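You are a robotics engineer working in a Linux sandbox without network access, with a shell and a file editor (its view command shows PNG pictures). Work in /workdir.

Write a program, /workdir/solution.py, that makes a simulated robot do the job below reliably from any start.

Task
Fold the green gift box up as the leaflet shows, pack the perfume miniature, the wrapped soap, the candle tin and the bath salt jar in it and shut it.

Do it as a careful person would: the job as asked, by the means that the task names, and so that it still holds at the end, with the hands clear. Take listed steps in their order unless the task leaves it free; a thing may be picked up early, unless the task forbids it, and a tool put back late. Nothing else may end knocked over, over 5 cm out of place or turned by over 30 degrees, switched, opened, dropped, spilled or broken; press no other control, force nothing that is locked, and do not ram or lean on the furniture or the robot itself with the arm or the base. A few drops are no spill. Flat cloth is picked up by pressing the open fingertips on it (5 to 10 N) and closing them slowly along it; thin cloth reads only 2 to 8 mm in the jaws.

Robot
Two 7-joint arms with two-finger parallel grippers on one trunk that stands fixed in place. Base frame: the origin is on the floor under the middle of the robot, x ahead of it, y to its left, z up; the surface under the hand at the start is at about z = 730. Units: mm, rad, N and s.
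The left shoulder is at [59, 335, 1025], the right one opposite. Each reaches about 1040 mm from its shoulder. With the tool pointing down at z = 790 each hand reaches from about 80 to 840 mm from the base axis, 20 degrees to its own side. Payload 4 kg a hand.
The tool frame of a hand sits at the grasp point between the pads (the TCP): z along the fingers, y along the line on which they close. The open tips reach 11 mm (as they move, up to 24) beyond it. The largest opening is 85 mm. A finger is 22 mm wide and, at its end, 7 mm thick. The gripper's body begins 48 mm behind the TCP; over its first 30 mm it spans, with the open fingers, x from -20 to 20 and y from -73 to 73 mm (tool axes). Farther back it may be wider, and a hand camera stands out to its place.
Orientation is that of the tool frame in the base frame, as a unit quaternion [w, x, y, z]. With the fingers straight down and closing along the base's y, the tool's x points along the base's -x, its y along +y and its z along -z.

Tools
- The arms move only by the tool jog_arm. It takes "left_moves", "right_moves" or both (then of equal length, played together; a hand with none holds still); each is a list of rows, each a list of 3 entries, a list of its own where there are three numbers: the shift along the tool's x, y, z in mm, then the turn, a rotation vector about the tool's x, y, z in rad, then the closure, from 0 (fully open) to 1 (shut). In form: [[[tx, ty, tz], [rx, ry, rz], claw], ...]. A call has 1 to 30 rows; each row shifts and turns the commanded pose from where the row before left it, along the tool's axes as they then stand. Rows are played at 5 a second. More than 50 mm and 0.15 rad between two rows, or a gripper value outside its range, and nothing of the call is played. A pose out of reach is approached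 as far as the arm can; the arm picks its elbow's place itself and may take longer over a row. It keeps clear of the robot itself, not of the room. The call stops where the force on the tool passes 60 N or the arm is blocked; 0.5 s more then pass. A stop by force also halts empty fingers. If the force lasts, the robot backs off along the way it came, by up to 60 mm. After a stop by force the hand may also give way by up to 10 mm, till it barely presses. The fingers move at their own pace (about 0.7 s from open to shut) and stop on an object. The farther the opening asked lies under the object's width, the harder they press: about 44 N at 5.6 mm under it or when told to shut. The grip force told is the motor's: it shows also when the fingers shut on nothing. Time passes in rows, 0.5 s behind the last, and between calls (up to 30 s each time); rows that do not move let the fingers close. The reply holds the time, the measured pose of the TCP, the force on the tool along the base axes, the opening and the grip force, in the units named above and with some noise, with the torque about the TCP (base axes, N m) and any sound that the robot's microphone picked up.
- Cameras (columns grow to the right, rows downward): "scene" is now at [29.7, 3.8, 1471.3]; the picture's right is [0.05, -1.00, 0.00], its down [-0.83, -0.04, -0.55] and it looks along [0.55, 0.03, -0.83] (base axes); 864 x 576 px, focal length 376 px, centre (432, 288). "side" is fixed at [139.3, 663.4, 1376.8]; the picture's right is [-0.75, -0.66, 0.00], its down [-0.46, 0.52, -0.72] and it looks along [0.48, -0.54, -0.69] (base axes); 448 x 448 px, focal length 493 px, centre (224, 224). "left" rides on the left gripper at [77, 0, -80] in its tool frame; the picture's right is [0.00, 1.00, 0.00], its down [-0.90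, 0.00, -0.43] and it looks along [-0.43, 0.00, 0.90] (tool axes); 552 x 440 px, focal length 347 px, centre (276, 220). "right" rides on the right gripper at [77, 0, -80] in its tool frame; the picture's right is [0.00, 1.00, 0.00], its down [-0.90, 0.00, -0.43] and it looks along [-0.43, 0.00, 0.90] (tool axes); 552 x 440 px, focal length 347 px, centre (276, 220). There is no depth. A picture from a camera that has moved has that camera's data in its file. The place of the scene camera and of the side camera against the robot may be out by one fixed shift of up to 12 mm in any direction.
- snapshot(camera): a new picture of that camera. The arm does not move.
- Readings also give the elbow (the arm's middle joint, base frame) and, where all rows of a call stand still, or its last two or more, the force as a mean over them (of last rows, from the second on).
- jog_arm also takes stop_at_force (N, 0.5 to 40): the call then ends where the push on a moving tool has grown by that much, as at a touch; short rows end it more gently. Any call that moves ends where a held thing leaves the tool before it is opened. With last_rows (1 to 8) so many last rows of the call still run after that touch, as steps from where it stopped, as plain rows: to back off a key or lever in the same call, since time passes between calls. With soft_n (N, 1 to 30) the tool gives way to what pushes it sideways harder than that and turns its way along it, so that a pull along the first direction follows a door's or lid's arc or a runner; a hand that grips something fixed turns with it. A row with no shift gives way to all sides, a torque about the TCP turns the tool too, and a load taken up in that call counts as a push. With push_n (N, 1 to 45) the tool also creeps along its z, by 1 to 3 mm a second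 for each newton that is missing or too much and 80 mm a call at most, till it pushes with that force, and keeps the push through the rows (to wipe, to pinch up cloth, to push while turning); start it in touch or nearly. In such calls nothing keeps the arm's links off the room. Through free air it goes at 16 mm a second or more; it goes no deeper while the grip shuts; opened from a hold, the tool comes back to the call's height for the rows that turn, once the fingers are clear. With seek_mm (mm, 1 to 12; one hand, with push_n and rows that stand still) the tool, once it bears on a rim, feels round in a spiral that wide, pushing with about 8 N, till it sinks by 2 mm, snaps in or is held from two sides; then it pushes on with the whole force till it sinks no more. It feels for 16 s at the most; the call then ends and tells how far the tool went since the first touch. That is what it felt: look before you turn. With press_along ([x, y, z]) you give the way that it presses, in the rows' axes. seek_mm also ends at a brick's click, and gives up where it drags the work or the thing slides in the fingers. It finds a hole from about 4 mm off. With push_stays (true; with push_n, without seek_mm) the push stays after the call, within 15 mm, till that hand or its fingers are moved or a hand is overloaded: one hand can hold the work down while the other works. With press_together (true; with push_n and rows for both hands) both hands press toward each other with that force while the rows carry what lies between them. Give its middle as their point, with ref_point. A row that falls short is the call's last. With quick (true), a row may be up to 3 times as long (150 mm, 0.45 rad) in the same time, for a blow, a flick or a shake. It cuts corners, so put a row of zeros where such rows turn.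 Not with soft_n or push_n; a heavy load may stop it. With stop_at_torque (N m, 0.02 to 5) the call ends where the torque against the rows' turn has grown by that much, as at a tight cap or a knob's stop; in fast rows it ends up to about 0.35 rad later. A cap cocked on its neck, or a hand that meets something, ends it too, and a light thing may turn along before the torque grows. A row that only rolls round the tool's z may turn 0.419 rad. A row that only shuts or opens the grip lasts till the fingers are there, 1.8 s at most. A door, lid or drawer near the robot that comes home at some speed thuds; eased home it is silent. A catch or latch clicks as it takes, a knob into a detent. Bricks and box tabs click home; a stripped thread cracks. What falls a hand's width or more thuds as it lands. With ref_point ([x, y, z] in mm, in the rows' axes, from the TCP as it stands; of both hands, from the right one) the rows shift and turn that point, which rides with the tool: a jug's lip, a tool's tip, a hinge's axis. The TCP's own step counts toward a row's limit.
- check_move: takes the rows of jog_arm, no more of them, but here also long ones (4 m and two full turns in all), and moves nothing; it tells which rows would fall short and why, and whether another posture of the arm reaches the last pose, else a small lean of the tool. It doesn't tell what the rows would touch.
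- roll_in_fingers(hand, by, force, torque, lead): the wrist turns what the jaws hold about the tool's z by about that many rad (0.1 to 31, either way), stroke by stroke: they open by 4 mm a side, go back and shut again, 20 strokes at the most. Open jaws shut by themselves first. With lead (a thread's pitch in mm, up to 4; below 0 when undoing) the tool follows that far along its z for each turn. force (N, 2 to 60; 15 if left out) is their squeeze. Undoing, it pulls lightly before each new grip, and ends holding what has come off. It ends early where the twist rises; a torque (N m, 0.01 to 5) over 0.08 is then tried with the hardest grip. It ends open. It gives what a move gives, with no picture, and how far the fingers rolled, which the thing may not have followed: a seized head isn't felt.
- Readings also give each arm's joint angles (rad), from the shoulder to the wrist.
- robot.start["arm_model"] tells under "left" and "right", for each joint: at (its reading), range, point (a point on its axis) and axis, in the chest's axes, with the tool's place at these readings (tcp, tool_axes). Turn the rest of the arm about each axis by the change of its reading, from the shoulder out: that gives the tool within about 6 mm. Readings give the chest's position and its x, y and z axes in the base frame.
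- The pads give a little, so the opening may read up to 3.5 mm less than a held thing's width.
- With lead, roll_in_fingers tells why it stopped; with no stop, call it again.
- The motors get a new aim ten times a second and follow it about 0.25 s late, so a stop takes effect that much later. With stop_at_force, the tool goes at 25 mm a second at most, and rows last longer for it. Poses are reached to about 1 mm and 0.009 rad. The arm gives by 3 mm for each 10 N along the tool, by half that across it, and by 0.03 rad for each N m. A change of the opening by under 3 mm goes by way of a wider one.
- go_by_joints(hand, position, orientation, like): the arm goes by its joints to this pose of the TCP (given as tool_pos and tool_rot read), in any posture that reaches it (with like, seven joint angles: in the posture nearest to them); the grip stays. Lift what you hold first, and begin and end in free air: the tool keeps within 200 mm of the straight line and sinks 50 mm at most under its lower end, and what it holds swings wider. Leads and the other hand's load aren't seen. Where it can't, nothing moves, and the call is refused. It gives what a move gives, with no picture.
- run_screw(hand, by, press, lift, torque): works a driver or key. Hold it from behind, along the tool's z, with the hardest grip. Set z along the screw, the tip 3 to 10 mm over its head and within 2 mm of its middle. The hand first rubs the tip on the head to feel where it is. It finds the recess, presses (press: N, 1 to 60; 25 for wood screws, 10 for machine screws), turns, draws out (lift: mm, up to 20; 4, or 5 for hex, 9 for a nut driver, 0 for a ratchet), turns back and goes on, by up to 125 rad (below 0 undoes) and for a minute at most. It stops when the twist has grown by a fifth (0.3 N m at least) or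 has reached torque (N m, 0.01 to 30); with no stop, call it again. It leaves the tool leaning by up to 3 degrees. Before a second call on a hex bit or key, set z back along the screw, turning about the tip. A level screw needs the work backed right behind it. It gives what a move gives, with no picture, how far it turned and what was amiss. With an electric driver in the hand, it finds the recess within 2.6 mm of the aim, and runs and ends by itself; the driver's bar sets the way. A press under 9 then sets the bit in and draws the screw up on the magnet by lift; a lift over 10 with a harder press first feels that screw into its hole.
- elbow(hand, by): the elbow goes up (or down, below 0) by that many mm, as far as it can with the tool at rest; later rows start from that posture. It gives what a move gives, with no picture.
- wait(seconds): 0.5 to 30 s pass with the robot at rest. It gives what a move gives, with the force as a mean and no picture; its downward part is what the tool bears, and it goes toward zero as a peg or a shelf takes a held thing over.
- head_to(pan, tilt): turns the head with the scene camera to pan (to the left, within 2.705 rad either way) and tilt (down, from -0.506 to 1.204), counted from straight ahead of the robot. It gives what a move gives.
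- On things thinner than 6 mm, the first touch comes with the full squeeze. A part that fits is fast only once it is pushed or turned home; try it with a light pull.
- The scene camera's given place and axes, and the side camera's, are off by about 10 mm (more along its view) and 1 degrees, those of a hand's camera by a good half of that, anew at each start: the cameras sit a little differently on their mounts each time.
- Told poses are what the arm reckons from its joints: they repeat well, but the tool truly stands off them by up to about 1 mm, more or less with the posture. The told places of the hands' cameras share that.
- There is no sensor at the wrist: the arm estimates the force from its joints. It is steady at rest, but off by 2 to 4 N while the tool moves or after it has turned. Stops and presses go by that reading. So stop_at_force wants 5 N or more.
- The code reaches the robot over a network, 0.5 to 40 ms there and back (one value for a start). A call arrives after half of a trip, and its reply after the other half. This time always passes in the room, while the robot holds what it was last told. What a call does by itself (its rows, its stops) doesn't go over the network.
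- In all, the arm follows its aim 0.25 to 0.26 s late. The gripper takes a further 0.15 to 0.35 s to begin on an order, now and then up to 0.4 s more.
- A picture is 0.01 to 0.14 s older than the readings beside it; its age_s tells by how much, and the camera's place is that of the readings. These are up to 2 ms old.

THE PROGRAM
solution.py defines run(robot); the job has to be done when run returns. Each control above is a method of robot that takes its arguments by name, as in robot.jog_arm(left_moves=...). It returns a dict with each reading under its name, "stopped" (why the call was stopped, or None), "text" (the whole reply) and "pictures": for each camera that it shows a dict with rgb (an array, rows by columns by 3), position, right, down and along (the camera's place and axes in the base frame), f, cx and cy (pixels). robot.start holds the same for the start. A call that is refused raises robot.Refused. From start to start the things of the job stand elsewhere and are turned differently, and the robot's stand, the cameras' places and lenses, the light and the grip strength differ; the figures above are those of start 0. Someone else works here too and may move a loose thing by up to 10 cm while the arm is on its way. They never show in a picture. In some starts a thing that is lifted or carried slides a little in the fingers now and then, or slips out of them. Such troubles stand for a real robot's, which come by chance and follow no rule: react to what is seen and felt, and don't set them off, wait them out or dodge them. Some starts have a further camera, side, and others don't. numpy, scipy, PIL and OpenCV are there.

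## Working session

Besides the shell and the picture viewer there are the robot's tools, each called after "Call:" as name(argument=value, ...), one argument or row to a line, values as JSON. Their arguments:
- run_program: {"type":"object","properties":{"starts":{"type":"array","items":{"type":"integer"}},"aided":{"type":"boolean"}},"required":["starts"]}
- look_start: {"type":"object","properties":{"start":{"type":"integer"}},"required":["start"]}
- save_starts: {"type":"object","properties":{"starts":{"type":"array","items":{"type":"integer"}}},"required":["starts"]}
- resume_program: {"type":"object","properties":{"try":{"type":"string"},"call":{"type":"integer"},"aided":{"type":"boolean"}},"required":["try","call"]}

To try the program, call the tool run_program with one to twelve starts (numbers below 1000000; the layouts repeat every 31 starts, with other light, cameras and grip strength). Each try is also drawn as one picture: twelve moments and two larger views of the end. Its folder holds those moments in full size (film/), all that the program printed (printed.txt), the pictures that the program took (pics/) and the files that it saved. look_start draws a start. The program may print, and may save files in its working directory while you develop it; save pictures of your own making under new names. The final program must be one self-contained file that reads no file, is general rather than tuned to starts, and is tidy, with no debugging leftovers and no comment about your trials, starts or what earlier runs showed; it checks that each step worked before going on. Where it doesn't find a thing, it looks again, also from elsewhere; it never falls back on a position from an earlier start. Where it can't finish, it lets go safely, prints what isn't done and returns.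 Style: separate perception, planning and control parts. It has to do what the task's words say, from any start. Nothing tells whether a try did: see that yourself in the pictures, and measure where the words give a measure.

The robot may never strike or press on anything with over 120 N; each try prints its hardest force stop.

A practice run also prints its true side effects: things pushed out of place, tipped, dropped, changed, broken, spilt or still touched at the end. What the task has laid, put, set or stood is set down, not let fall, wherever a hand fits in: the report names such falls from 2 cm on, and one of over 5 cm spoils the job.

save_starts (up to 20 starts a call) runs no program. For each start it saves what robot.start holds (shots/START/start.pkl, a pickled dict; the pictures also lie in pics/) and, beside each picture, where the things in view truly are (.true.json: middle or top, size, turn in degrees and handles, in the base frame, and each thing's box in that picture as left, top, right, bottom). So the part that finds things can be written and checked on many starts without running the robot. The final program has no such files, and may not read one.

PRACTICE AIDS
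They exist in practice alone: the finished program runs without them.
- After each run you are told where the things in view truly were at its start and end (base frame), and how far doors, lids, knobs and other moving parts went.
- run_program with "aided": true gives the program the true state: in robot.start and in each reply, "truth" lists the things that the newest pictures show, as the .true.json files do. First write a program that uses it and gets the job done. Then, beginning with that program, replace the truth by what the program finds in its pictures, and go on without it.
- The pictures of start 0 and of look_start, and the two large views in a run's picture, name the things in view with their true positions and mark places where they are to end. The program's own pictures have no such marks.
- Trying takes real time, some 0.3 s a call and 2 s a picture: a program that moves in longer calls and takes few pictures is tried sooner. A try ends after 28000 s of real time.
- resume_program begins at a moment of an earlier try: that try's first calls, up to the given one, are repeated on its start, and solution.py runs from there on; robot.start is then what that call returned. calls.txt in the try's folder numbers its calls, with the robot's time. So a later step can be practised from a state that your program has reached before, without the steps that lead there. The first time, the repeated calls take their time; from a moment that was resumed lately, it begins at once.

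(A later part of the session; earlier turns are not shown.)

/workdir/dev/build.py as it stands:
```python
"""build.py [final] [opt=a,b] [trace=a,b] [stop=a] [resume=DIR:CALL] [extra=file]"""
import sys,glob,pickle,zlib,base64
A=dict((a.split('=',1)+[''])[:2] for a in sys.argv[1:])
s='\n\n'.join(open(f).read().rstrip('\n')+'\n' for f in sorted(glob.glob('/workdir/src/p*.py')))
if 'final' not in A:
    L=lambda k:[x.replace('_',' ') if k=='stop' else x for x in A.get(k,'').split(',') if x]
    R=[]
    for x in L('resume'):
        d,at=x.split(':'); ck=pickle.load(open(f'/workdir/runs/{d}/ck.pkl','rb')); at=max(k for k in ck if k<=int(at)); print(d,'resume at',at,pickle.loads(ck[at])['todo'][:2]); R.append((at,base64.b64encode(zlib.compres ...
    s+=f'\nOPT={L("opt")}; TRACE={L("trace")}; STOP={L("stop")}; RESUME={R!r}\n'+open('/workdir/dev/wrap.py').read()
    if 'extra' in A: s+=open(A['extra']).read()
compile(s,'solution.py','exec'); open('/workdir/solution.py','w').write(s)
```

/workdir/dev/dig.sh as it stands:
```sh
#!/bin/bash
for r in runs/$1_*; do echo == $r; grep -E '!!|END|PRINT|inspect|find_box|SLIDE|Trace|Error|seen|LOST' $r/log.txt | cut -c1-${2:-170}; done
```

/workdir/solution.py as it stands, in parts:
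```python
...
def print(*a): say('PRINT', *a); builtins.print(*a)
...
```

Call:
run_program(
  starts=[62,63,64,65,66,67,68,70,82,83],
  aided=true,
)

```text
start 62: the program ran to its end; ended at 535 s after 420 calls; force stops 0; side effects: none; picture: runs/078_start62/film.png
truly, at the start (base frame, mm): green gift box middle [542.0, 140.0, 731.0], turned 79.0 degrees; perfume miniature middle [445.0, -125.0, 749.0], turned 51.0 degrees; green gift box inside top [540.0, 141.0, 733.0], turned 79.0 degrees; wrapped soap middle [498.0, -61.0, 749.0], turned 55.0 degrees; candle tin middle [522.0, -189.0, 750.0], turned 51.0 degrees; bath salt jar middle [576.0, -124.0, 751.0], turned 51.0 degrees; green gift box back wall middle [448.0, 158.0, 731.0], turned to -0.0 degrees (shut 90.0, open 0.0); green gift box right side middle [564.0, 254.0, 731.0], turned to 0.0 degrees (shut 90.0, open 0.0); green gift box front wall middle [636.0, 122.0, 731.0], turned to -0.0 degrees (shut 90.0, open 0.0); green gift box left side middle [520.0, 27.0, 731.0], turned to 0.0 degrees (shut 90.0, open 0.0); green gift box right back ear middle [470.0, 271.0, 731.0], turned to 0.0 degrees (shut 90.0, open 0.0); green gift box wall top middle [658.0, 118.0, 731.0], turned to -0.0 degrees (shut 90.0, open 0.0); green gift box left back ear middle [427.0, 45.0, 731.0], turned to 0.0 degrees (shut 90.0, open 0.0); green gift box right front ear middle [658.0, 235.0, 731.0], turned to 0.0 degrees (shut 90.0, open 0.0); green gift box inner wall middle [679.0, 114.0, 731.0], turned to 0.0 degrees (shut 90.0, open 0.0); green gift box lid middle [359.0, 176.0, 731.0], turned to 0.0 degrees (shut 90.0, open 0.0)
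truly, at the end (base frame, mm): green gift box middle [524.0, 177.0, 731.0], turned 59.0 degrees; perfume miniature middle [475.0, 149.0, 744.0], turned 150.0 degrees; green gift box inside top [522.0, 178.0, 733.0], turned 59.0 degrees; wrapped soap middle [523.0, 229.0, 744.0], turned 145.0 degrees; candle tin middle [525.0, 125.0, 745.0], turned -160.0 degrees; bath salt jar middle [569.0, 204.0, 746.0], turned 20.0 degrees; green gift box right lid wing middle [407.0, 351.0, 746.0], turned to 95.2 degrees (shut 90.0, open 0.0); green gift box lid flap middle [294.0, 313.0, 743.0], turned to 51.0 degrees (shut 90.0, open 0.0); green gift box lid middle [363.0, 272.0, 732.0], turned to -0.1 degrees (shut 90.0, open 0.0); green gift box right back ear middle [500.0, 278.0, 750.0], turned to 93.1 degrees (shut 90.0, open 0.0); green gift box left lid wing middle [315.0, 195.0, 746.0], turned to 93.2 degrees (shut 90.0, open 0.0); green gift box back wall middle [441.0, 226.0, 732.0], turned to 0.1 degrees (shut 90.0, open 0.0); green gift box left back ear middle [424.0, 150.0, 750.0], turned to 94.5 degrees (shut 90.0, open 0.0); green gift box right side middle [573.0, 260.0, 751.0], turned to 91.0 degrees (shut 90.0, open 0.0); green gift box left side middle [475.0, 95.0, 751.0], turned to 91.0 degrees (shut 90.0, open 0.0); goods board middle [509.0, -123.0, 734.0], turned 51.0 degrees
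truly, parts that move: green gift box back wall turns from 90 (shut) to 0 (open) degrees: -0 at the start, -0.2 to 0.3 on the way, 0.1 at the end; green gift box right side turns from 90 (shut) to 0 (open) degrees: 0 at the start, 0 to 160.2 on the way, 91 at the end; green gift box front wall turns from 90 (shut) to 0 (open) degrees: -0 at the start, -0 to 90.8 on the way, 89.2 at the end; green gift box left side turns from 90 (shut) to 0 (open) degrees: 0 at the start, 0 to 160.2 on the way, 91 at the end; green gift box right back ear turns from 90 (shut) to 0 (open) degrees: 0 at the start, -77.3 to 162 on the way, 93.1 at the end; green gift box wall top turns from 90 (shut) to 0 (open) degrees: -0 at the start, -0 to 98.6 on the way, 87.6 at the end; green gift box left back ear turns from 90 (shut) to 0 (open) degrees: 0 at the start, -77.5 to 164.7 on the way, 94.5 at the end; green gift box right front ear turns from 90 (shut) to 0 (open) degrees: 0 at the start, -77.4 to 156.3 on the way, 89.5 at the end
Giving up, since the left hand did not arrive. Not done: lid

start 63: the program ran to its end; ended at 570 s after 418 calls; force stops 0; side effects: none; picture: runs/078_start63/film.png
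truly, at the start (base frame, mm): green gift box middle [487.0, 192.0, 731.0], turned 47.0 degrees; perfume miniature middle [560.0, -215.0, 749.0], turned 176.0 degrees; green gift box inside top [486.0, 193.0, 733.0], turned 47.0 degrees; wrapped soap middle [476.0, -208.0, 749.0], turned 180.0 degrees; candle tin middle [568.0, -115.0, 750.0], turned 176.0 degrees; bath salt jar middle [484.0, -109.0, 751.0], turned 176.0 degrees; green gift box back wall middle [418.0, 257.0, 731.0], turned to -0.0 degrees (shut 90.0, open 0.0); green gift box right side middle [567.0, 276.0, 731.0], turned to 0.0 degrees (shut 90.0, open 0.0); green gift box front wall middle [557.0, 126.0, 731.0], turned to -0.0 degrees (shut 90.0, open 0.0); green gift box right back ear middle [497.0, 341.0, 731.0], turned to 0.0 degrees (shut 90.0, open 0.0); goods board middle [522.0, -164.0, 734.0], turned 176.0 degrees; green gift box wall top middle [573.0, 111.0, 731.0], turned to -0.0 degrees (shut 90.0, open 0.0); green gift box right front ear middle [637.0, 209.0, 731.0], turned to 0.0 degrees (shut 90.0, open 0.0); green gift box left side middle [408.0, 107.0, 731.0], turned to 0.0 degrees (shut 90.0, open 0.0); green gift box inner wall middle [589.0, 96.0, 731.0], turned to 0.0 degrees (shut 90.0, open 0.0); green gift box left back ear middle [339.0, 173.0, 731.0], turned to 0.0 degrees (shut 90.0, open 0.0)
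truly, at the end (base frame, mm): green gift box middle [528.0, 47.0, 731.0], turned -2.0 degrees; perfume miniature middle [494.0, 74.0, 744.0], turned -92.0 degrees; green gift box inside top [528.0, 49.0, 733.0], turned -2.0 degrees; wrapped soap middle [572.0, 71.0, 744.0], turned 87.0 degrees; candle tin middle [482.0, 19.0, 745.0], turned -97.0 degrees; bath salt jar middle [572.0, 18.0, 746.0], turned -97.0 degrees; green gift box left back ear middle [456.0, 124.0, 750.0], turned to 89.4 degrees (shut 90.0, open 0.0); goods board middle [523.0, -155.0, 734.0], turned 176.0 degrees; green gift box back wall middle [531.0, 125.0, 751.0], turned to 86.9 degrees (shut 90.0, open 0.0); green gift box left lid wing middle [437.0, 56.0, 752.0], turned to 94.0 degrees (shut 90.0, open 0.0); green gift box left side middle [432.0, 51.0, 751.0], turned to 91.0 degrees (shut 90.0, open 0.0)
truly, parts that move: green gift box back wall turns from 90 (shut) to 0 (open) degrees: -0 at the start, -0.2 to 91.6 on the way, 86.9 at the end; green gift box right side turns from 90 (shut) to 0 (open) degrees: 0 at the start, 0 to 160.3 on the way, 91.7 at the end; green gift box front wall turns from 90 (shut) to 0 (open) degrees: -0 at the start, -0 to 90.8 on the way, 89.2 at the end; green gift box right back ear turns from 90 (shut) to 0 (open) degrees: 0 at the start, -77.7 to 161.6 on the way, 89.3 at the end; green gift box wall top turns from 90 (shut) to 0 (open) degrees: -0 at the start, -0 to 98.9 on the way, 88.6 at the end; green gift box right front ear turns from 90 (shut) to 0 (open) degrees: 0 at the start, -77.7 to 157.6 on the way, 89.5 at the end; green gift box left side turns from 90 (shut) to 0 (open) degrees: 0 at the start, 0 to 160.4 on the way, 91 at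 the end; green gift box inner wall turns from 90 (shut) to 0 (open) degrees: 0 at the start, 0 to 108.4 on the way, 90.3 at the end

start 64: the program ran to its end; ended at 579 s after 421 calls; force stops 0; side effects: none; picture: runs/078_start64/film.png
truly, at the start (base frame, mm): green gift box middle [658.0, 52.0, 731.0], turned 102.0 degrees; perfume miniature middle [386.0, -174.0, 749.0], turned -31.0 degrees; green gift box inside top [657.0, 51.0, 733.0], turned 102.0 degrees; wrapped soap middle [458.0, -218.0, 749.0], turned -27.0 degrees; candle tin middle [335.0, -260.0, 750.0], turned -31.0 degrees; bath salt jar middle [407.0, -304.0, 751.0], turned -31.0 degrees; green gift box lid flap middle [392.0, -7.0, 731.0], turned to 0.0 degrees (shut 90.0, open 0.0); green gift box right lid wing middle [451.0, 115.0, 731.0], turned to 0.0 degrees (shut 90.0, open 0.0); green gift box lid middle [477.0, 12.0, 731.0], turned to 0.0 degrees (shut 90.0, open 0.0); green gift box left lid wing middle [497.0, -93.0, 731.0], turned to 0.0 degrees (shut 90.0, open 0.0); green gift box back wall middle [565.0, 31.0, 731.0], turned to -0.0 degrees (shut 90.0, open 0.0); green gift box right back ear middle [541.0, 144.0, 731.0], turned to 0.0 degrees (shut 90.0, open 0.0); goods board middle [398.0, -237.0, 734.0], turned -31.0 degrees; green gift box left back ear middle [591.0, -81.0, 731.0], turned to 0.0 degrees (shut 90.0, open 0.0); gift box leaflet middle [823.0, -279.0, 863.0], turned -144.0 degrees; green gift box right side middle [634.0, 165.0, 731.0], turned to 0.0 degrees (shut 90.0, open 0.0)
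truly, at the end (base frame, mm): green gift box middle [597.0, -8.0, 731.0], turned 14.0 degrees; perfume miniature middle [543.0, 4.0, 744.0], turned 103.0 degrees; green gift box inside top [596.0, -7.0, 733.0], turned 14.0 degrees; wrapped soap middle [632.0, 26.0, 744.0], turned 104.0 degrees; candle tin middle [561.0, -45.0, 745.0], turned -107.0 degrees; bath salt jar middle [649.0, -25.0, 746.0], turned 73.0 degrees; goods board middle [398.0, -237.0, 734.0], turned -31.0 degrees; green gift box left front ear middle [544.0, -97.0, 750.0], turned to 89.5 degrees (shut 90.0, open 0.0)
truly, parts that move: green gift box lid flap turns from 90 (shut) to 0 (open) degrees: 0 at the start, 0 to 101 on the way, 81.6 at the end; green gift box right lid wing turns from 90 (shut) to 0 (open) degrees: 0 at the start, 0 to 172 on the way, 97.7 at the end; green gift box lid turns from 90 (shut) to 0 (open) degrees: 0 at the start, -0.3 to 95.7 on the way, 95.7 at the end; green gift box left lid wing turns from 90 (shut) to 0 (open) degrees: 0 at the start, 0 to 168.4 on the way, 94.9 at the end; green gift box back wall turns from 90 (shut) to 0 (open) degrees: -0 at the start, -0.2 to 91 on the way, 86.9 at the end; green gift box right back ear turns from 90 (shut) to 0 (open) degrees: 0 at the start, -78 to 166.6 on the way, 89.7 at the end; green gift box left back ear turns from 90 (shut) to 0 (open) degrees: 0 at the start, -77.8 to 164 on the way, 90.1 at the end; green gift box right side turns from 90 (shut) to 0 (open) degrees: 0 at the start, 0 to 160.4 on the way, 91.7 at the end

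start 65: the program ran to its end; ended at 610 s after 430 calls; force stops 0; side effects: none; picture: runs/078_start65/film.png
truly, at the start (base frame, mm): green gift box middle [609.0, 97.0, 731.0], turned -39.0 degrees; perfume miniature middle [601.0, -135.0, 749.0], turned -103.0 degrees; green gift box inside top [610.0, 98.0, 733.0], turned -39.0 degrees; wrapped soap middle [582.0, -217.0, 749.0], turned -99.0 degrees; candle tin middle [504.0, -112.0, 750.0], turned -103.0 degrees; bath salt jar middle [485.0, -194.0, 751.0], turned -103.0 degrees; green gift box left side middle [519.0, 169.0, 731.0], turned to 0.0 degrees (shut 90.0, open 0.0); green gift box left front ear middle [459.0, 93.0, 731.0], turned to 0.0 degrees (shut 90.0, open 0.0); green gift box left back ear middle [578.0, 243.0, 731.0], turned to 0.0 degrees (shut 90.0, open 0.0); green gift box front wall middle [549.0, 22.0, 731.0], turned to -0.0 degrees (shut 90.0, open 0.0); green gift box wall top middle [535.0, 4.0, 731.0], turned to -0.0 degrees (shut 90.0, open 0.0); green gift box back wall middle [669.0, 172.0, 731.0], turned to -0.0 degrees (shut 90.0, open 0.0); green gift box inner wall middle [522.0, -13.0, 731.0], turned to 0.0 degrees (shut 90.0, open 0.0); green gift box right side middle [700.0, 24.0, 731.0], turned to 0.0 degrees (shut 90.0, open 0.0); green gift box left lid wing middle [644.0, 311.0, 731.0], turned to 0.0 degrees (shut 90.0, open 0.0); green gift box right front ear middle [639.0, -51.0, 731.0], turned to 0.0 degrees (shut 90.0, open 0.0)
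truly, at the end (base frame, mm): green gift box middle [422.0, 60.0, 731.0], turned -57.0 degrees; perfume miniature middle [426.0, 102.0, 744.0], turned -148.0 degrees; green gift box inside top [424.0, 61.0, 733.0], turned -57.0 degrees; wrapped soap middle [467.0, 39.0, 744.0], turned -148.0 degrees; candle tin middle [375.0, 82.0, 745.0], turned -70.0 degrees; bath salt jar middle [422.0, 5.0, 746.0], turned -71.0 degrees; green gift box left side middle [370.0, 141.0, 751.0], turned to 90.4 degrees (shut 90.0, open 0.0); green gift box left back ear middle [444.0, 162.0, 750.0], turned to 89.4 degrees (shut 90.0, open 0.0); green gift box left lid wing middle [377.0, 139.0, 752.0], turned to 93.3 degrees (shut 90.0, open 0.0); green gift box left front ear middle [321.0, 82.0, 750.0], turned to 89.5 degrees (shut 90.0, open 0.0); goods board middle [545.0, -165.0, 734.0], turned -103.0 degrees; green gift box back wall middle [487.0, 102.0, 751.0], turned to 86.9 degrees (shut 90.0, open 0.0); green gift box lid middle [428.0, 64.0, 766.0], turned to 95.6 degrees (shut 90.0, open 0.0); green gift box right front ear middle [400.0, -41.0, 750.0], turned to 89.5 degrees (shut 90.0, open 0.0); green gift box wall top middle [360.0, 20.0, 770.0], turned to 85.8 degrees (shut 90.0, open 0.0); green gift box lid flap middle [367.0, 25.0, 748.0], turned to 83.7 degrees (shut 90.0, open 0.0)
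truly, parts that move: green gift box left side turns from 90 (shut) to 0 (open) degrees: 0 at the start, 0 to 160.2 on the way, 90.4 at the end; green gift box left front ear turns from 90 (shut) to 0 (open) degrees: 0 at the start, -77.2 to 158.8 on the way, 89.5 at the end; green gift box left back ear turns from 90 (shut) to 0 (open) degrees: 0 at the start, -77.2 to 166.3 on the way, 89.4 at the end; green gift box front wall turns from 90 (shut) to 0 (open) degrees: -0 at the start, -0 to 90.2 on the way, 89.2 at the end; green gift box wall top turns from 90 (shut) to 0 (open) degrees: -0 at the start, -0 to 98.3 on the way, 85.8 at the end; green gift box back wall turns from 90 (shut) to 0 (open) degrees: -0 at the start, -0.2 to 91.1 on the way, 86.9 at the end; green gift box inner wall turns from 90 (shut) to 0 (open) degrees: 0 at the start, 0 to 109.6 on the way, 93.1 at the end; green gift box right side turns from 90 (shut) to 0 (open) degrees: 0 at the start, 0 to 160.5 on the way, 90.5 at the end

start 66: the program ran to its end; ended at 605 s after 427 calls; force stops 0; side effects: none; picture: runs/078_start66/film.png
truly, at the start (base frame, mm): green gift box middle [428.0, 234.0, 731.0], turned -113.0 degrees; perfume miniature middle [519.0, -149.0, 749.0], turned 33.0 degrees; green gift box inside top [430.0, 234.0, 733.0], turned -113.0 degrees; wrapped soap middle [589.0, -103.0, 749.0], turned 37.0 degrees; candle tin middle [573.0, -233.0, 750.0], turned 33.0 degrees; bath salt jar middle [644.0, -187.0, 751.0], turned 33.0 degrees; goods board middle [580.0, -167.0, 734.0], turned 33.0 degrees; green gift box back wall middle [517.0, 197.0, 731.0], turned to -0.0 degrees (shut 90.0, open 0.0); green gift box left back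 ear middle [560.0, 304.0, 731.0], turned to 0.0 degrees (shut 90.0, open 0.0); green gift box lid middle [600.0, 162.0, 731.0], turned to 0.0 degrees (shut 90.0, open 0.0); green gift box left side middle [473.0, 341.0, 731.0], turned to 0.0 degrees (shut 90.0, open 0.0); green gift box right back ear middle [471.0, 91.0, 731.0], turned to 0.0 degrees (shut 90.0, open 0.0); green gift box right side middle [384.0, 128.0, 731.0], turned to 0.0 degrees (shut 90.0, open 0.0); green gift box left lid wing middle [644.0, 259.0, 731.0], turned to 0.0 degrees (shut 90.0, open 0.0); green gift box front wall middle [340.0, 271.0, 731.0], turned to -0.0 degrees (shut 90.0, open 0.0); green gift box right lid wing middle [561.0, 63.0, 731.0], turned to 0.0 degrees (shut 90.0, open 0.0)
truly, at the end (base frame, mm): green gift box middle [426.0, 93.0, 731.0], turned -12.0 degrees; perfume miniature middle [401.0, 126.0, 744.0], turned -102.0 degrees; green gift box inside top [426.0, 94.0, 733.0], turned -12.0 degrees; wrapped soap middle [472.0, 111.0, 744.0], turned -102.0 degrees; candle tin middle [377.0, 74.0, 745.0], turned 110.0 degrees; bath salt jar middle [465.0, 56.0, 746.0], turned 110.0 degrees; green gift box left back ear middle [369.0, 180.0, 750.0], turned to 89.8 degrees (shut 90.0, open 0.0); green gift box back wall middle [443.0, 168.0, 751.0], turned to 86.9 degrees (shut 90.0, open 0.0); green gift box left lid wing middle [339.0, 117.0, 752.0], turned to 97.2 degrees (shut 90.0, open 0.0); green gift box left side middle [332.0, 113.0, 751.0], turned to 90.6 degrees (shut 90.0, open 0.0); green gift box lid middle [428.0, 99.0, 766.0], turned to 95.5 degrees (shut 90.0, open 0.0); green gift box right back ear middle [515.0, 148.0, 750.0], turned to 89.6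 degrees (shut 90.0, open 0.0); goods board middle [580.0, -167.0, 734.0], turned 33.0 degrees; green gift box left front ear middle [339.0, 36.0, 750.0], turned to 89.5 degrees (shut 90.0, open 0.0); green gift box right lid wing middle [515.0, 78.0, 752.0], turned to 97.3 degrees (shut 90.0, open 0.0); green gift box wall top middle [410.0, 21.0, 770.0], turned to 89.1 degrees (shut 90.0, open 0.0)
truly, parts that move: green gift box back wall turns from 90 (shut) to 0 (open) degrees: -0 at the start, -0.2 to 91.3 on the way, 86.9 at the end; green gift box left back ear turns from 90 (shut) to 0 (open) degrees: 0 at the start, -77.7 to 163 on the way, 89.8 at the end; green gift box lid turns from 90 (shut) to 0 (open) degrees: 0 at the start, -0.2 to 95.5 on the way, 95.5 at the end; green gift box left side turns from 90 (shut) to 0 (open) degrees: 0 at the start, 0 to 160.3 on the way, 90.6 at the end; green gift box right back ear turns from 90 (shut) to 0 (open) degrees: 0 at the start, -76.7 to 159.5 on the way, 89.6 at the end; green gift box right side turns from 90 (shut) to 0 (open) degrees: 0 at the start, 0 to 160 on the way, 90.6 at the end; green gift box left lid wing turns from 90 (shut) to 0 (open) degrees: 0 at the start, 0 to 172 on the way, 97.2 at the end; green gift box front wall turns from 90 (shut) to 0 (open) degrees: -0 at the start, -0 to 90.8 on the way, 89.3 at the end

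start 67: the program ran to its end; ended at 644 s after 456 calls; force stops 0; side effects: none; picture: runs/078_start67/film.png
truly, at the start (base frame, mm): green gift box middle [359.0, 200.0, 731.0], turned -92.0 degrees; perfume miniature middle [498.0, -85.0, 749.0], turned -6.0 degrees; green gift box inside top [361.0, 200.0, 733.0], turned -92.0 degrees; wrapped soap middle [581.0, -94.0, 749.0], turned -2.0 degrees; candle tin middle [487.0, -185.0, 750.0], turned -6.0 degrees; bath salt jar middle [571.0, -194.0, 751.0], turned -6.0 degrees; goods board middle [535.0, -138.0, 734.0], turned -6.0 degrees; green gift box back wall middle [455.0, 197.0, 731.0], turned to -0.0 degrees (shut 90.0, open 0.0); green gift box lid middle [545.0, 194.0, 731.0], turned to 0.0 degrees (shut 90.0, open 0.0); green gift box left back ear middle [458.0, 312.0, 731.0], turned to 0.0 degrees (shut 90.0, open 0.0); green gift box left lid wing middle [551.0, 300.0, 731.0], turned to 0.0 degrees (shut 90.0, open 0.0); green gift box lid flap middle [631.0, 191.0, 731.0], turned to 0.0 degrees (shut 90.0, open 0.0); green gift box left side middle [363.0, 316.0, 731.0], turned to 0.0 degrees (shut 90.0, open 0.0); green gift box right lid wing middle [544.0, 88.0, 731.0], turned to 0.0 degrees (shut 90.0, open 0.0); green gift box right back ear middle [450.0, 82.0, 731.0], turned to 0.0 degrees (shut 90.0, open 0.0); green gift box right side middle [355.0, 84.0, 731.0], turned to 0.0 degrees (shut 90.0, open 0.0)
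truly, at the end (base frame, mm): green gift box middle [387.0, 82.0, 731.0], turned -54.0 degrees; perfume miniature middle [390.0, 123.0, 744.0], turned -144.0 degrees; green gift box inside top [388.0, 83.0, 733.0], turned -54.0 degrees; wrapped soap middle [431.0, 66.0, 744.0], turned 35.0 degrees; candle tin middle [337.0, 101.0, 745.0], turned -150.0 degrees; bath salt jar middle [392.0, 28.0, 746.0], turned -150.0 degrees; green gift box left back ear middle [402.0, 185.0, 750.0], turned to 90.9 degrees (shut 90.0, open 0.0); green gift box left side middle [330.0, 159.0, 751.0], turned to 91.0 degrees (shut 90.0, open 0.0); green gift box left lid wing middle [337.0, 158.0, 752.0], turned to 95.3 degrees (shut 90.0, open 0.0); green gift box back wall middle [450.0, 127.0, 751.0], turned to 87.0 degrees (shut 90.0, open 0.0); green gift box left front ear middle [285.0, 97.0, 750.0], turned to 89.5 degrees (shut 90.0, open 0.0); green gift box lid middle [393.0, 86.0, 766.0], turned to 95.5 degrees (shut 90.0, open 0.0); goods board middle [535.0, -138.0, 734.0], turned -6.0 degrees; green gift box wall top middle [328.0, 38.0, 770.0], turned to 90.5 degrees (shut 90.0, open 0.0); green gift box lid flap middle [334.0, 43.0, 748.0], turned to 81.7 degrees (shut 90.0, open 0.0); green gift box inner wall middle [330.0, 40.0, 751.0], turned to 90.2 degrees (shut 90.0, open 0.0)
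truly, parts that move: green gift box back wall turns from 90 (shut) to 0 (open) degrees: -0 at the start, -0.3 to 91 on the way, 87 at the end; green gift box lid turns from 90 (shut) to 0 (open) degrees: 0 at the start, -0.4 to 95.5 on the way, 95.5 at the end; green gift box left back ear turns from 90 (shut) to 0 (open) degrees: 0 at the start, -78.2 to 166.3 on the way, 90.9 at the end; green gift box left lid wing turns from 90 (shut) to 0 (open) degrees: 0 at the start, 0 to 169.1 on the way, 95.3 at the end; green gift box lid flap turns from 90 (shut) to 0 (open) degrees: 0 at the start, 0 to 102 on the way, 81.7 at the end; green gift box left side turns from 90 (shut) to 0 (open) degrees: 0 at the start, 0 to 160.4 on the way, 91 at the end; green gift box right lid wing turns from 90 (shut) to 0 (open) degrees: 0 at the start, 0 to 172 on the way, 97.3 at the end; green gift box right back ear turns from 90 (shut) to 0 (open) degrees: 0 at the start, -74.8 to 160.8 on the way, 90.2 at the end

start 68: the program ran to its end; ended at 596 s after 427 calls; force stops 0; side effects: none; picture: runs/078_start68/film.png
truly, at the start (base frame, mm): green gift box middle [395.0, 207.0, 731.0], turned -26.0 degrees; perfume miniature middle [549.0, -75.0, 749.0], turned -37.0 degrees; green gift box inside top [396.0, 209.0, 733.0], turned -26.0 degrees; wrapped soap middle [616.0, -125.0, 749.0], turned -33.0 degrees; candle tin middle [489.0, -155.0, 750.0], turned -37.0 degrees; bath salt jar middle [557.0, -205.0, 751.0], turned -37.0 degrees; goods board middle [554.0, -138.0, 734.0], turned -37.0 degrees; green gift box right back ear middle [540.0, 241.0, 731.0], turned to 0.0 degrees (shut 90.0, open 0.0); green gift box right side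 middle [499.0, 156.0, 731.0], turned to 0.0 degrees (shut 90.0, open 0.0); green gift box back wall middle [437.0, 293.0, 731.0], turned to -0.0 degrees (shut 90.0, open 0.0); green gift box right lid wing middle [574.0, 329.0, 731.0], turned to 0.0 degrees (shut 90.0, open 0.0); green gift box right front ear middle [455.0, 69.0, 731.0], turned to 0.0 degrees (shut 90.0, open 0.0); green gift box lid middle [477.0, 374.0, 731.0], turned to 0.0 degrees (shut 90.0, open 0.0); green gift box front wall middle [352.0, 121.0, 731.0], turned to -0.0 degrees (shut 90.0, open 0.0); green gift box wall top middle [343.0, 101.0, 731.0], turned to -0.0 degrees (shut 90.0, open 0.0); green gift box left back ear middle [333.0, 343.0, 731.0], turned to 0.0 degrees (shut 90.0, open 0.0)
truly, at the end (base frame, mm): green gift box middle [416.0, 63.0, 731.0], turned -26.0 degrees; perfume miniature middle [399.0, 103.0, 744.0], turned -116.0 degrees; green gift box inside top [417.0, 65.0, 733.0], turned -26.0 degrees; wrapped soap middle [465.0, 72.0, 744.0], turned -116.0 degrees; candle tin middle [364.0, 57.0, 745.0], turned 27.0 degrees; bath salt jar middle [444.0, 18.0, 746.0], turned 27.0 degrees; green gift box left back ear middle [382.0, 162.0, 750.0], turned to 89.3 degrees (shut 90.0, open 0.0); green gift box left lid wing middle [337.0, 108.0, 752.0], turned to 95.8 degrees (shut 90.0, open 0.0); green gift box back wall middle [450.0, 133.0, 751.0], turned to 86.9 degrees (shut 90.0, open 0.0); green gift box left side middle [330.0, 106.0, 751.0], turned to 91.7 degrees (shut 90.0, open 0.0); green gift box lid middle [419.0, 70.0, 766.0], turned to 95.7 degrees (shut 90.0, open 0.0); goods board middle [554.0, -138.0, 734.0], turned -37.0 degrees; green gift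 box right back ear middle [515.0, 96.0, 750.0], turned to 89.3 degrees (shut 90.0, open 0.0); green gift box left front ear middle [318.0, 30.0, 750.0], turned to 89.5 degrees (shut 90.0, open 0.0)
truly, parts that move: green gift box right back ear turns from 90 (shut) to 0 (open) degrees: 0 at the start, -78.4 to 163 on the way, 89.3 at the end; green gift box right side turns from 90 (shut) to 0 (open) degrees: 0 at the start, 0 to 160.5 on the way, 91.7 at the end; green gift box back wall turns from 90 (shut) to 0 (open) degrees: -0 at the start, -0.3 to 90.7 on the way, 86.9 at the end; green gift box right lid wing turns from 90 (shut) to 0 (open) degrees: 0 at the start, 0 to 172 on the way, 97.6 at the end; green gift box right front ear turns from 90 (shut) to 0 (open) degrees: 0 at the start, -78.5 to 158.6 on the way, 89.5 at the end; green gift box lid turns from 90 (shut) to 0 (open) degrees: 0 at the start, -0.2 to 100.8 on the way, 95.7 at the end; green gift box front wall turns from 90 (shut) to 0 (open) degrees: -0 at the start, -0 to 90.8 on the way, 89.2 at the end; green gift box wall top turns from 90 (shut) to 0 (open) degrees: -0 at the start, -0 to 98.9 on the way, 86.6 at the end

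start 70: the program ran to its end; ended at 617 s after 434 calls; force stops 0; side effects: none; picture: runs/078_start70/film.png
truly, at the start (base frame, mm): green gift box middle [600.0, 75.0, 731.0], turned -109.0 degrees; perfume miniature middle [489.0, -130.0, 749.0], turned -46.0 degrees; green gift box inside top [602.0, 74.0, 733.0], turned -109.0 degrees; wrapped soap middle [548.0, -190.0, 749.0], turned -42.0 degrees; candle tin middle [418.0, -200.0, 750.0], turned -46.0 degrees; bath salt jar middle [476.0, -260.0, 751.0], turned -46.0 degrees; green gift box inner wall middle [468.0, 120.0, 731.0], turned to 0.0 degrees (shut 90.0, open 0.0); green gift box wall top middle [488.0, 113.0, 731.0], turned to 0.0 degrees (shut 90.0, open 0.0); green gift box front wall middle [510.0, 106.0, 731.0], turned to -0.0 degrees (shut 90.0, open 0.0); green gift box right front ear middle [471.0, -3.0, 731.0], turned to 0.0 degrees (shut 90.0, open 0.0); goods board middle [484.0, -194.0, 734.0], turned -46.0 degrees; green gift box right side middle [563.0, -34.0, 731.0], turned to 0.0 degrees (shut 90.0, open 0.0); green gift box left front ear middle [546.0, 215.0, 731.0], turned to 0.0 degrees (shut 90.0, open 0.0); green gift box left side middle [638.0, 184.0, 731.0], turned to 0.0 degrees (shut 90.0, open 0.0); green gift box back wall middle [691.0, 44.0, 731.0], turned to -0.0 degrees (shut 90.0, open 0.0); green gift box right back ear middle [653.0, -65.0, 731.0], turned to 0.0 degrees (shut 90.0, open 0.0)
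truly, at the end (base frame, mm): green gift box middle [582.0, 11.0, 731.0], turned -15.0 degrees; perfume miniature middle [556.0, 45.0, 744.0], turned -104.0 degrees; green gift box inside top [582.0, 13.0, 733.0], turned -15.0 degrees; wrapped soap middle [630.0, 26.0, 744.0], turned -105.0 degrees; candle tin middle [532.0, -7.0, 745.0], turned 30.0 degrees; bath salt jar middle [623.0, -28.0, 746.0], turned 30.0 degrees; goods board middle [484.0, -194.0, 734.0], turned -46.0 degrees; green gift box left back ear middle [529.0, 101.0, 750.0], turned to 89.7 degrees (shut 90.0, open 0.0)
truly, parts that move: green gift box inner wall turns from 90 (shut) to 0 (open) degrees: 0 at the start, 0 to 108.9 on the way, 91.6 at the end; green gift box wall top turns from 90 (shut) to 0 (open) degrees: 0 at the start, 0 to 98.2 on the way, 87.5 at the end; green gift box front wall turns from 90 (shut) to 0 (open) degrees: -0 at the start, -0 to 90.8 on the way, 89.2 at the end; green gift box right front ear turns from 90 (shut) to 0 (open) degrees: 0 at the start, -77.3 to 156 on the way, 89.5 at the end; green gift box right side turns from 90 (shut) to 0 (open) degrees: 0 at the start, 0 to 160.2 on the way, 90.6 at the end; green gift box left front ear turns from 90 (shut) to 0 (open) degrees: 0 at the start, -77.8 to 155.2 on the way, 89.5 at the end; green gift box left side turns from 90 (shut) to 0 (open) degrees: 0 at the start, 0 to 160.3 on the way, 90.6 at the end; green gift box back wall turns from 90 (shut) to 0 (open) degrees: -0 at the start, -0.2 to 91.2 on the way, 86.9 at the end

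start 82: the program ran to its end; ended at 638 s after 442 calls; force stops 0; side effects: none; picture: runs/078_start82/film.png
truly, at the start (base frame, mm): green gift box middle [616.0, 8.0, 731.0], turned -25.0 degrees; perfume miniature middle [549.0, -251.0, 749.0], turned -100.0 degrees; green gift box inside top [616.0, 9.0, 733.0], turned -25.0 degrees; wrapped soap middle [535.0, -334.0, 749.0], turned -96.0 degrees; candle tin middle [451.0, -234.0, 750.0], turned -100.0 degrees; bath salt jar middle [437.0, -317.0, 751.0], turned -100.0 degrees; green gift box left front ear middle [470.0, -31.0, 731.0], turned to 0.0 degrees (shut 90.0, open 0.0); green gift box left side middle [511.0, 56.0, 731.0], turned to 0.0 degrees (shut 90.0, open 0.0); goods board middle [495.0, -284.0, 734.0], turned -100.0 degrees; green gift box wall top middle [566.0, -99.0, 731.0], turned to -0.0 degrees (shut 90.0, open 0.0); green gift box front wall middle [575.0, -79.0, 731.0], turned to -0.0 degrees (shut 90.0, open 0.0); green gift box inner wall middle [556.0, -119.0, 731.0], turned to 0.0 degrees (shut 90.0, open 0.0); green gift box left back ear middle [551.0, 142.0, 731.0], turned to 0.0 degrees (shut 90.0, open 0.0); green gift box back wall middle [656.0, 94.0, 731.0], turned to -0.0 degrees (shut 90.0, open 0.0); gift box leaflet middle [829.0, -414.0, 863.0], turned -138.0 degrees; green gift box left lid wing middle [599.0, 224.0, 731.0], turned to 0.0 degrees (shut 90.0, open 0.0)
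truly, at the end (base frame, mm): green gift box middle [615.0, -92.0, 731.0], turned 12.0 degrees; perfume miniature middle [577.0, -71.0, 744.0], turned -77.0 degrees; green gift box inside top [615.0, -90.0, 733.0], turned 12.0 degrees; wrapped soap middle [651.0, -53.0, 744.0], turned -78.0 degrees; candle tin middle [581.0, -129.0, 745.0], turned 3.0 degrees; bath salt jar middle [667.0, -109.0, 746.0], turned 2.0 degrees; goods board middle [495.0, -284.0, 734.0], turned -100.0 degrees; green gift box left front ear middle [560.0, -179.0, 750.0], turned to 89.5 degrees (shut 90.0, open 0.0); green gift box left side middle [521.0, -112.0, 751.0], turned to 90.8 degrees (shut 90.0, open 0.0); green gift box left lid wing middle [526.0, -106.0, 752.0], turned to 97.1 degrees (shut 90.0, open 0.0); green gift box wall top middle [631.0, -163.0, 770.0], turned to 88.8 degrees (shut 90.0, open 0.0); green gift box front wall middle [632.0, -167.0, 751.0], turned to 89.2 degrees (shut 90.0, open 0.0)
truly, parts that move: green gift box left front ear turns from 90 (shut) to 0 (open) degrees: 0 at the start, -73.3 to 157 on the way, 89.5 at the end; green gift box left side turns from 90 (shut) to 0 (open) degrees: 0 at the start, 0 to 158.9 on the way, 90.8 at the end; green gift box wall top turns from 90 (shut) to 0 (open) degrees: -0 at the start, -0 to 98.6 on the way, 88.8 at the end; green gift box front wall turns from 90 (shut) to 0 (open) degrees: -0 at the start, -0 to 90.8 on the way, 89.2 at the end; green gift box inner wall turns from 90 (shut) to 0 (open) degrees: 0 at the start, 0 to 108.3 on the way, 90.3 at the end; green gift box left back ear turns from 90 (shut) to 0 (open) degrees: 0 at the start, -73.2 to 162.5 on the way, 89.3 at the end; green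 gift box back wall turns from 90 (shut) to 0 (open) degrees: -0 at the start, -0.2 to 90.9 on the way, 86.9 at the end; green gift box left lid wing turns from 90 (shut) to 0 (open) degrees: 0 at the start, 0 to 172 on the way, 97.1 at the end

start 83: the program ran to its end; ended at 620 s after 445 calls; force stops 0; side effects: none; picture: runs/078_start83/film.png
truly, at the start (base frame, mm): green gift box middle [603.0, -65.0, 731.0], turned -56.0 degrees; perfume miniature middle [396.0, -268.0, 749.0], turned -34.0 degrees; green gift box inside top [604.0, -64.0, 733.0], turned -56.0 degrees; wrapped soap middle [466.0, -315.0, 749.0], turned -30.0 degrees; candle tin middle [340.0, -351.0, 750.0], turned -34.0 degrees; bath salt jar middle [410.0, -398.0, 751.0], turned -34.0 degrees; green gift box left front ear middle [458.0, -24.0, 731.0], turned to 0.0 degrees (shut 90.0, open 0.0); green gift box left side middle [538.0, 31.0, 731.0], turned to 0.0 degrees (shut 90.0, open 0.0); green gift box front wall middle [523.0, -119.0, 731.0], turned to -0.0 degrees (shut 90.0, open 0.0); green gift box left back ear middle [617.0, 84.0, 731.0], turned to 0.0 degrees (shut 90.0, open 0.0); green gift box wall top middle [505.0, -131.0, 731.0], turned to -0.0 degrees (shut 90.0, open 0.0); green gift box inner wall middle [487.0, -143.0, 731.0], turned to 0.0 degrees (shut 90.0, open 0.0); green gift box back wall middle [682.0, -11.0, 731.0], turned to -0.0 degrees (shut 90.0, open 0.0); goods board middle [404.0, -331.0, 734.0], turned -34.0 degrees; green gift box left lid wing middle [700.0, 129.0, 731.0], turned to 0.0 degrees (shut 90.0, open 0.0); green gift box right front ear middle [587.0, -215.0, 731.0], turned to 0.0 degrees (shut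 90.0, open 0.0)
truly, at the end (base frame, mm): green gift box middle [581.0, 59.0, 731.0], turned 173.0 degrees; perfume miniature middle [612.0, 28.0, 744.0], turned 83.0 degrees; green gift box inside top [581.0, 57.0, 733.0], turned 173.0 degrees; wrapped soap middle [538.0, 39.0, 744.0], turned -97.0 degrees; candle tin middle [630.0, 82.0, 745.0], turned -130.0 degrees; bath salt jar middle [538.0, 89.0, 746.0], turned 37.0 degrees; goods board middle [404.0, -331.0, 734.0], turned -34.0 degrees; green gift box right front ear middle [518.0, 141.0, 750.0], turned to 89.5 degrees (shut 90.0, open 0.0); green gift box wall top middle [591.0, 132.0, 770.0], turned to 87.8 degrees (shut 90.0, open 0.0); green gift box right side middle [486.0, 71.0, 751.0], turned to 90.6 degrees (shut 90.0, open 0.0); green gift box front wall middle [591.0, 135.0, 751.0], turned to 89.2 degrees (shut 90.0, open 0.0); green gift box right lid wing middle [491.0, 65.0, 752.0], turned to 95.0 degrees (shut 90.0, open 0.0); green gift box inner wall middle [590.0, 128.0, 751.0], turned to 91.2 degrees (shut 90.0, open 0.0); green gift box lid flap middle [590.0, 123.0, 748.0], turned to 83.6 degrees (shut 90.0, open 0.0)
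truly, parts that move: green gift box left front ear turns from 90 (shut) to 0 (open) degrees: 0 at the start, -75.8 to 154 on the way, 89.5 at the end; green gift box left side turns from 90 (shut) to 0 (open) degrees: 0 at the start, 0 to 159.7 on the way, 90.5 at the end; green gift box front wall turns from 90 (shut) to 0 (open) degrees: -0 at the start, -0 to 90.8 on the way, 89.2 at the end; green gift box left back ear turns from 90 (shut) to 0 (open) degrees: 0 at the start, -75.8 to 165.4 on the way, 89.3 at the end; green gift box wall top turns from 90 (shut) to 0 (open) degrees: -0 at the start, -0 to 98.4 on the way, 87.8 at the end; green gift box inner wall turns from 90 (shut) to 0 (open) degrees: 0 at the start, 0 to 109.1 on the way, 91.2 at the end; green gift box back wall turns from 90 (shut) to 0 (open) degrees: -0 at the start, -0.2 to 91.1 on the way, 86.9 at the end; green gift box left lid wing turns from 90 (shut) to 0 (open) degrees: 0 at the start, 0 to 172 on the way, 97.7 at the end
```

```bash
cd /workdir; dev/dig.sh 078 170 | grep -v inspect; grep -A14 -m1 'LID cost' runs/078_start62/log.txt | cut -c1-190; grep -B4 -m1 'LID cost' runs/078_start62/log.txt | cut -c1-190
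```

```text
== runs/078_start62
#51 t85 SLIDE left [540, 139, 79] -> [520, 179, 59]
#375 t492 SLIDE left [523, 179, 59] -> [543, 179, 9]
  !! #380 t498 the left hand did not arrive
#387 t503 SLIDE left [522, 177, 59] -> [562, 177, 9]
  !! #392 t508 the left hand did not arrive
#399 t513 SLIDE left [525, 175, 59] -> [485, 235, 0]
  !! #404 t519 the left hand did not arrive
#411 t523 SLIDE left [524, 175, 59] -> [484, 235, 0]
  !! #416 t530 the left hand did not arrive
PRINT Giving up, since the left hand did not arrive. Not done: lid
END #420 t535 real 848 cpu 48 Ls91 Rs91 Lfe90 Rfe90 Lbe94 Rbe93 FW89 WT88 IW91 Lw93 Rw95 Fl51 todo ['lid']
== runs/078_start63
#249 t333 SLIDE right [487, 191, 46] -> [527, 51, -3]
END #418 t570 real 961 cpu 37 Ls91 Rs92 Lfe90 Rfe90 Lbe89 Rbe89 FW89 WT89 IW90 BW87 Lid96 Lw94 Rw95 Fl84 todo []
== runs/078_start64
#142 t194 SLIDE right [656, 50, 102] -> [596, -9, 12]
END #421 t579 real 961 cpu 42 Ls92 Rs92 Lfe90 Rfe90 Lbe90 Rbe90 FW89 WT90 IW90 BW87 Lid96 Lw95 Rw98 Fl82 todo []
== runs/078_start65
#168 t250 SLIDE left [606, 98, -37] -> [426, 58, -57]
END #430 t610 real 1022 cpu 35 Ls90 Rs90 Lfe90 Rfe90 Lbe89 Rbe89 FW89 WT86 IW93 BW87 Lid96 Lw93 Rw98 Fl84 todo []
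== runs/078_start66
#164 t224 SLIDE right [428, 233, -112] -> [428, 93, -12]
END #427 t605 real 934 cpu 42 Ls91 Rs91 Lfe90 Rfe90 Lbe90 Rbe90 FW89 WT89 IW92 BW87 Lid96 Lw97 Rw97 Fl82 todo []
== runs/078_start67
#52 t87 SLIDE right [360, 200, -92] -> [480, 180, -232]
   seen wrapped soap [-3.   1.3] 0 tilt 0
#388 t529 SLIDE left [486, 183, 126] -> [406, 83, -53]
  !! #393 t537 the left hand did not arrive
#400 t542 SLIDE left [486, 180, 126] -> [386, 80, -53]
END #456 t644 real 1088 cpu 37 Ls91 Rs90 Lfe90 Rfe90 Lbe91 Rbe90 FW89 WT90 IW90 BW87 Lid96 Lw95 Rw97 Fl82 todo []
== runs/078_start68
#144 t204 SLIDE right [395, 206, -25] -> [415, 66, -25]
END #427 t596 real 990 cpu 54 Ls92 Rs92 Lfe90 Rfe90 Lbe89 Rbe89 FW89 WT87 IW92 BW87 Lid96 Lw96 Rw98 Fl84 todo []
== runs/078_start70
#163 t234 SLIDE left [598, 71, -107] -> [618, -8, 42]
#267 t381 SLIDE left [621, -6, 44] -> [581, 13, -15]
END #434 t617 real 1009 cpu 45 Ls91 Rs91 Lfe90 Rfe90 Lbe90 Rbe89 FW89 WT88 IW92 BW87 Lid96 Lw94 Rw97 Fl83 todo []
== runs/078_start82
#146 t222 SLIDE left [612, 7, -25] -> [612, 107, 144]
#272 t394 SLIDE left [617, 110, 142] -> [617, -89, 12]
END #442 t638 real 1025 cpu 43 Ls91 Rs91 Lfe90 Rfe90 Lbe89 Rbe89 FW89 WT89 IW90 BW87 Lid96 Lw97 Rw98 Fl83 todo []
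== runs/078_start83
#165 t232 SLIDE right [601, -65, -55] -> [581, 54, -185]
  !! #363 t499 the bath salt jar is not in the fingers
END #445 t620 real 1013 cpu 42 Ls90 Rs91 Lfe90 Rfe90 Lbe89 Rbe89 FW89 WT88 IW91 BW87 Lid96 Lw98 Rw95 Fl84 todo []
```

```bash
cd /workdir && grep -h "trouble " runs/078_start62/log.txt runs/078_start67/log.txt | cut -c1-150; grep -n "upright(\[(s \* 96.5" src/p3_plan.py; grep '^@' runs/078_start62/log.txt | tr '\n' ' '
```

```text
  trouble    t498  |l 96.7,-2.9,18.4 F1,1,-10 w24.0
  trouble    t508  |l 96.1,-3.2,18.1 F1,1,-9 w24.5
  trouble    t519  |l 96.4,-3.2,18.1 F1,1,-9 w24.0
  trouble    t530  |l 96.1,-3.8,18.4 F1,2,-10 w24.0
  trouble    t537  |l 95.7,-0.5,18.1 F-1,-1,-13 w23.9
414:            grip = upright([(s * 96.5, 0, 12)], [camera])
@24 @51 @90 @111 @132 @153 @174 @211 @236 @261 @287 @375 @387 @399 @411 
```

```bash
cd /workdir && sed -i 's/grip = upright(\[(s \* 96.5, 0, 12)\], \[camera\])/grip = upright([(s * 96.5, -12, 20)], [camera])    # beside and above the goods/' src/p3_plan.py && python3 dev/build.py opt=ck resume=078_start62:375
```

```text
078_start62 resume at 375 ['lid']
```

Call:
resume_program(
  try="078_start62",
  call=375,
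  aided=true,
)

```text
start 62: the program ran to its end; ended at 595 s after 56 calls; force stops 0; side effects: none; picture: runs/079_start62/film.png
truly, at the start (base frame, mm): green gift box middle [542.0, 140.0, 731.0], turned 79.0 degrees; perfume miniature middle [445.0, -125.0, 749.0], turned 51.0 degrees; green gift box inside top [540.0, 141.0, 733.0], turned 79.0 degrees; wrapped soap middle [498.0, -61.0, 749.0], turned 55.0 degrees; candle tin middle [522.0, -189.0, 750.0], turned 51.0 degrees; bath salt jar middle [576.0, -124.0, 751.0], turned 51.0 degrees; green gift box back wall middle [448.0, 158.0, 731.0], turned to -0.0 degrees (shut 90.0, open 0.0); green gift box right side middle [564.0, 254.0, 731.0], turned to 0.0 degrees (shut 90.0, open 0.0); green gift box front wall middle [636.0, 122.0, 731.0], turned to -0.0 degrees (shut 90.0, open 0.0); green gift box left side middle [520.0, 27.0, 731.0], turned to 0.0 degrees (shut 90.0, open 0.0); green gift box right back ear middle [470.0, 271.0, 731.0], turned to 0.0 degrees (shut 90.0, open 0.0); green gift box wall top middle [658.0, 118.0, 731.0], turned to -0.0 degrees (shut 90.0, open 0.0); green gift box left back ear middle [427.0, 45.0, 731.0], turned to 0.0 degrees (shut 90.0, open 0.0); green gift box right front ear middle [658.0, 235.0, 731.0], turned to 0.0 degrees (shut 90.0, open 0.0); green gift box inner wall middle [679.0, 114.0, 731.0], turned to 0.0 degrees (shut 90.0, open 0.0); green gift box lid middle [359.0, 176.0, 731.0], turned to 0.0 degrees (shut 90.0, open 0.0)
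truly, at the end (base frame, mm): green gift box middle [543.0, 176.0, 731.0], turned 10.0 degrees; perfume miniature middle [490.0, 195.0, 744.0], turned 101.0 degrees; green gift box inside top [543.0, 178.0, 733.0], turned 10.0 degrees; wrapped soap middle [580.0, 212.0, 744.0], turned 100.0 degrees; candle tin middle [504.0, 141.0, 745.0], turned 151.0 degrees; bath salt jar middle [593.0, 159.0, 746.0], turned -29.0 degrees; green gift box left back ear middle [457.0, 236.0, 750.0], turned to 89.3 degrees (shut 90.0, open 0.0); green gift box back wall middle [530.0, 253.0, 751.0], turned to 86.9 degrees (shut 90.0, open 0.0); green gift box left lid wing middle [452.0, 165.0, 752.0], turned to 93.1 degrees (shut 90.0, open 0.0); green gift box left side middle [448.0, 160.0, 751.0], turned to 90.9 degrees (shut 90.0, open 0.0); green gift box lid middle [542.0, 183.0, 766.0], turned to 95.7 degrees (shut 90.0, open 0.0); goods board middle [509.0, -123.0, 734.0], turned 51.0 degrees; green gift box left front ear middle [484.0, 91.0, 750.0], turned to 89.5 degrees (shut 90.0, open 0.0); green gift box right lid wing middle [632.0, 197.0, 752.0], turned to 95.1 degrees (shut 90.0, open 0.0); green gift box wall top middle [556.0, 104.0, 770.0], turned to 87.7 degrees (shut 90.0, open 0.0); green gift box lid flap middle [554.0, 112.0, 748.0], turned to 83.6 degrees (shut 90.0, open 0.0)
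truly, parts that move: green gift box back wall turns from 90 (shut) to 0 (open) degrees: -0 at the start, -0.2 to 91 on the way, 86.9 at the end; green gift box right side turns from 90 (shut) to 0 (open) degrees: 0 at the start, 0 to 160.2 on the way, 90.2 at the end; green gift box front wall turns from 90 (shut) to 0 (open) degrees: -0 at the start, -0 to 90.8 on the way, 89.2 at the end; green gift box left side turns from 90 (shut) to 0 (open) degrees: 0 at the start, 0 to 160.2 on the way, 90.9 at the end; green gift box right back ear turns from 90 (shut) to 0 (open) degrees: 0 at the start, -77.3 to 162 on the way, 89.3 at the end; green gift box wall top turns from 90 (shut) to 0 (open) degrees: -0 at the start, -0 to 98.6 on the way, 87.7 at the end; green gift box left back ear turns from 90 (shut) to 0 (open) degrees: 0 at the start, -77.5 to 164.7 on the way, 89.3 at the end; green gift box right front ear turns from 90 (shut) to 0 (open) degrees: 0 at the start, -77.4 to 156.3 on the way, 89.5 at the end
```

```bash
cd /workdir && cut -c1-170 runs/079_start62/log.txt
```

```text
@376
#376 t497 SLIDE left [523, 179, 59] -> [543, 179, 9]
#388 t511 LID cost 0.5 box [542, 177, 10]: l [0, 300] cam90 lean0@-90; r [2, -22] cam-90 lean10@-90
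  look4 slr  err [0.2 0.3 0.3] BW85/87 Lid97/96 Fl86/84 0.2s
END #431 t595 real 201 cpu 8 Ls91 Rs90 Lfe90 Rfe90 Lbe89 Rbe89 FW89 WT88 IW91 BW87 Lid96 Lw93 Rw95 Fl84 todo []
```

```bash
cd /workdir && python3 dev/build.py final && wc -l solution.py && awk 'length>130' solution.py | wc -l; grep -n -i -E "truth|open\(|pickle|debug|trial|start [0-9]|print\(" solution.py; python3 -m pyflakes solution.py 2>&1 | head; python3 - <<'E'
import ast,re
s=open('/workdir/solution.py').read(); t=ast.parse(s)
names=[n.name for n in ast.walk(t) if isinstance(n,(ast.FunctionDef,ast.ClassDef))]+[x.id for n in t.body if isinstance(n,ast.Assign) for tg in n.targets for x in ast.walk(tg) if isinstance(x,ast.Name)]
print('unused:',[n for n in set(names) if len(re.findall(r'\b'+n+r'\b',s))<2])
E
cp solution.py v/final_a.py
```

```text
1866 solution.py
1
1857:                    print(f"Giving up, since {trouble}. Not done:", ", ".join(step.name for step in self.todo()))
python3.13: No module named pyflakes
unused: ['tip_retreat']
```

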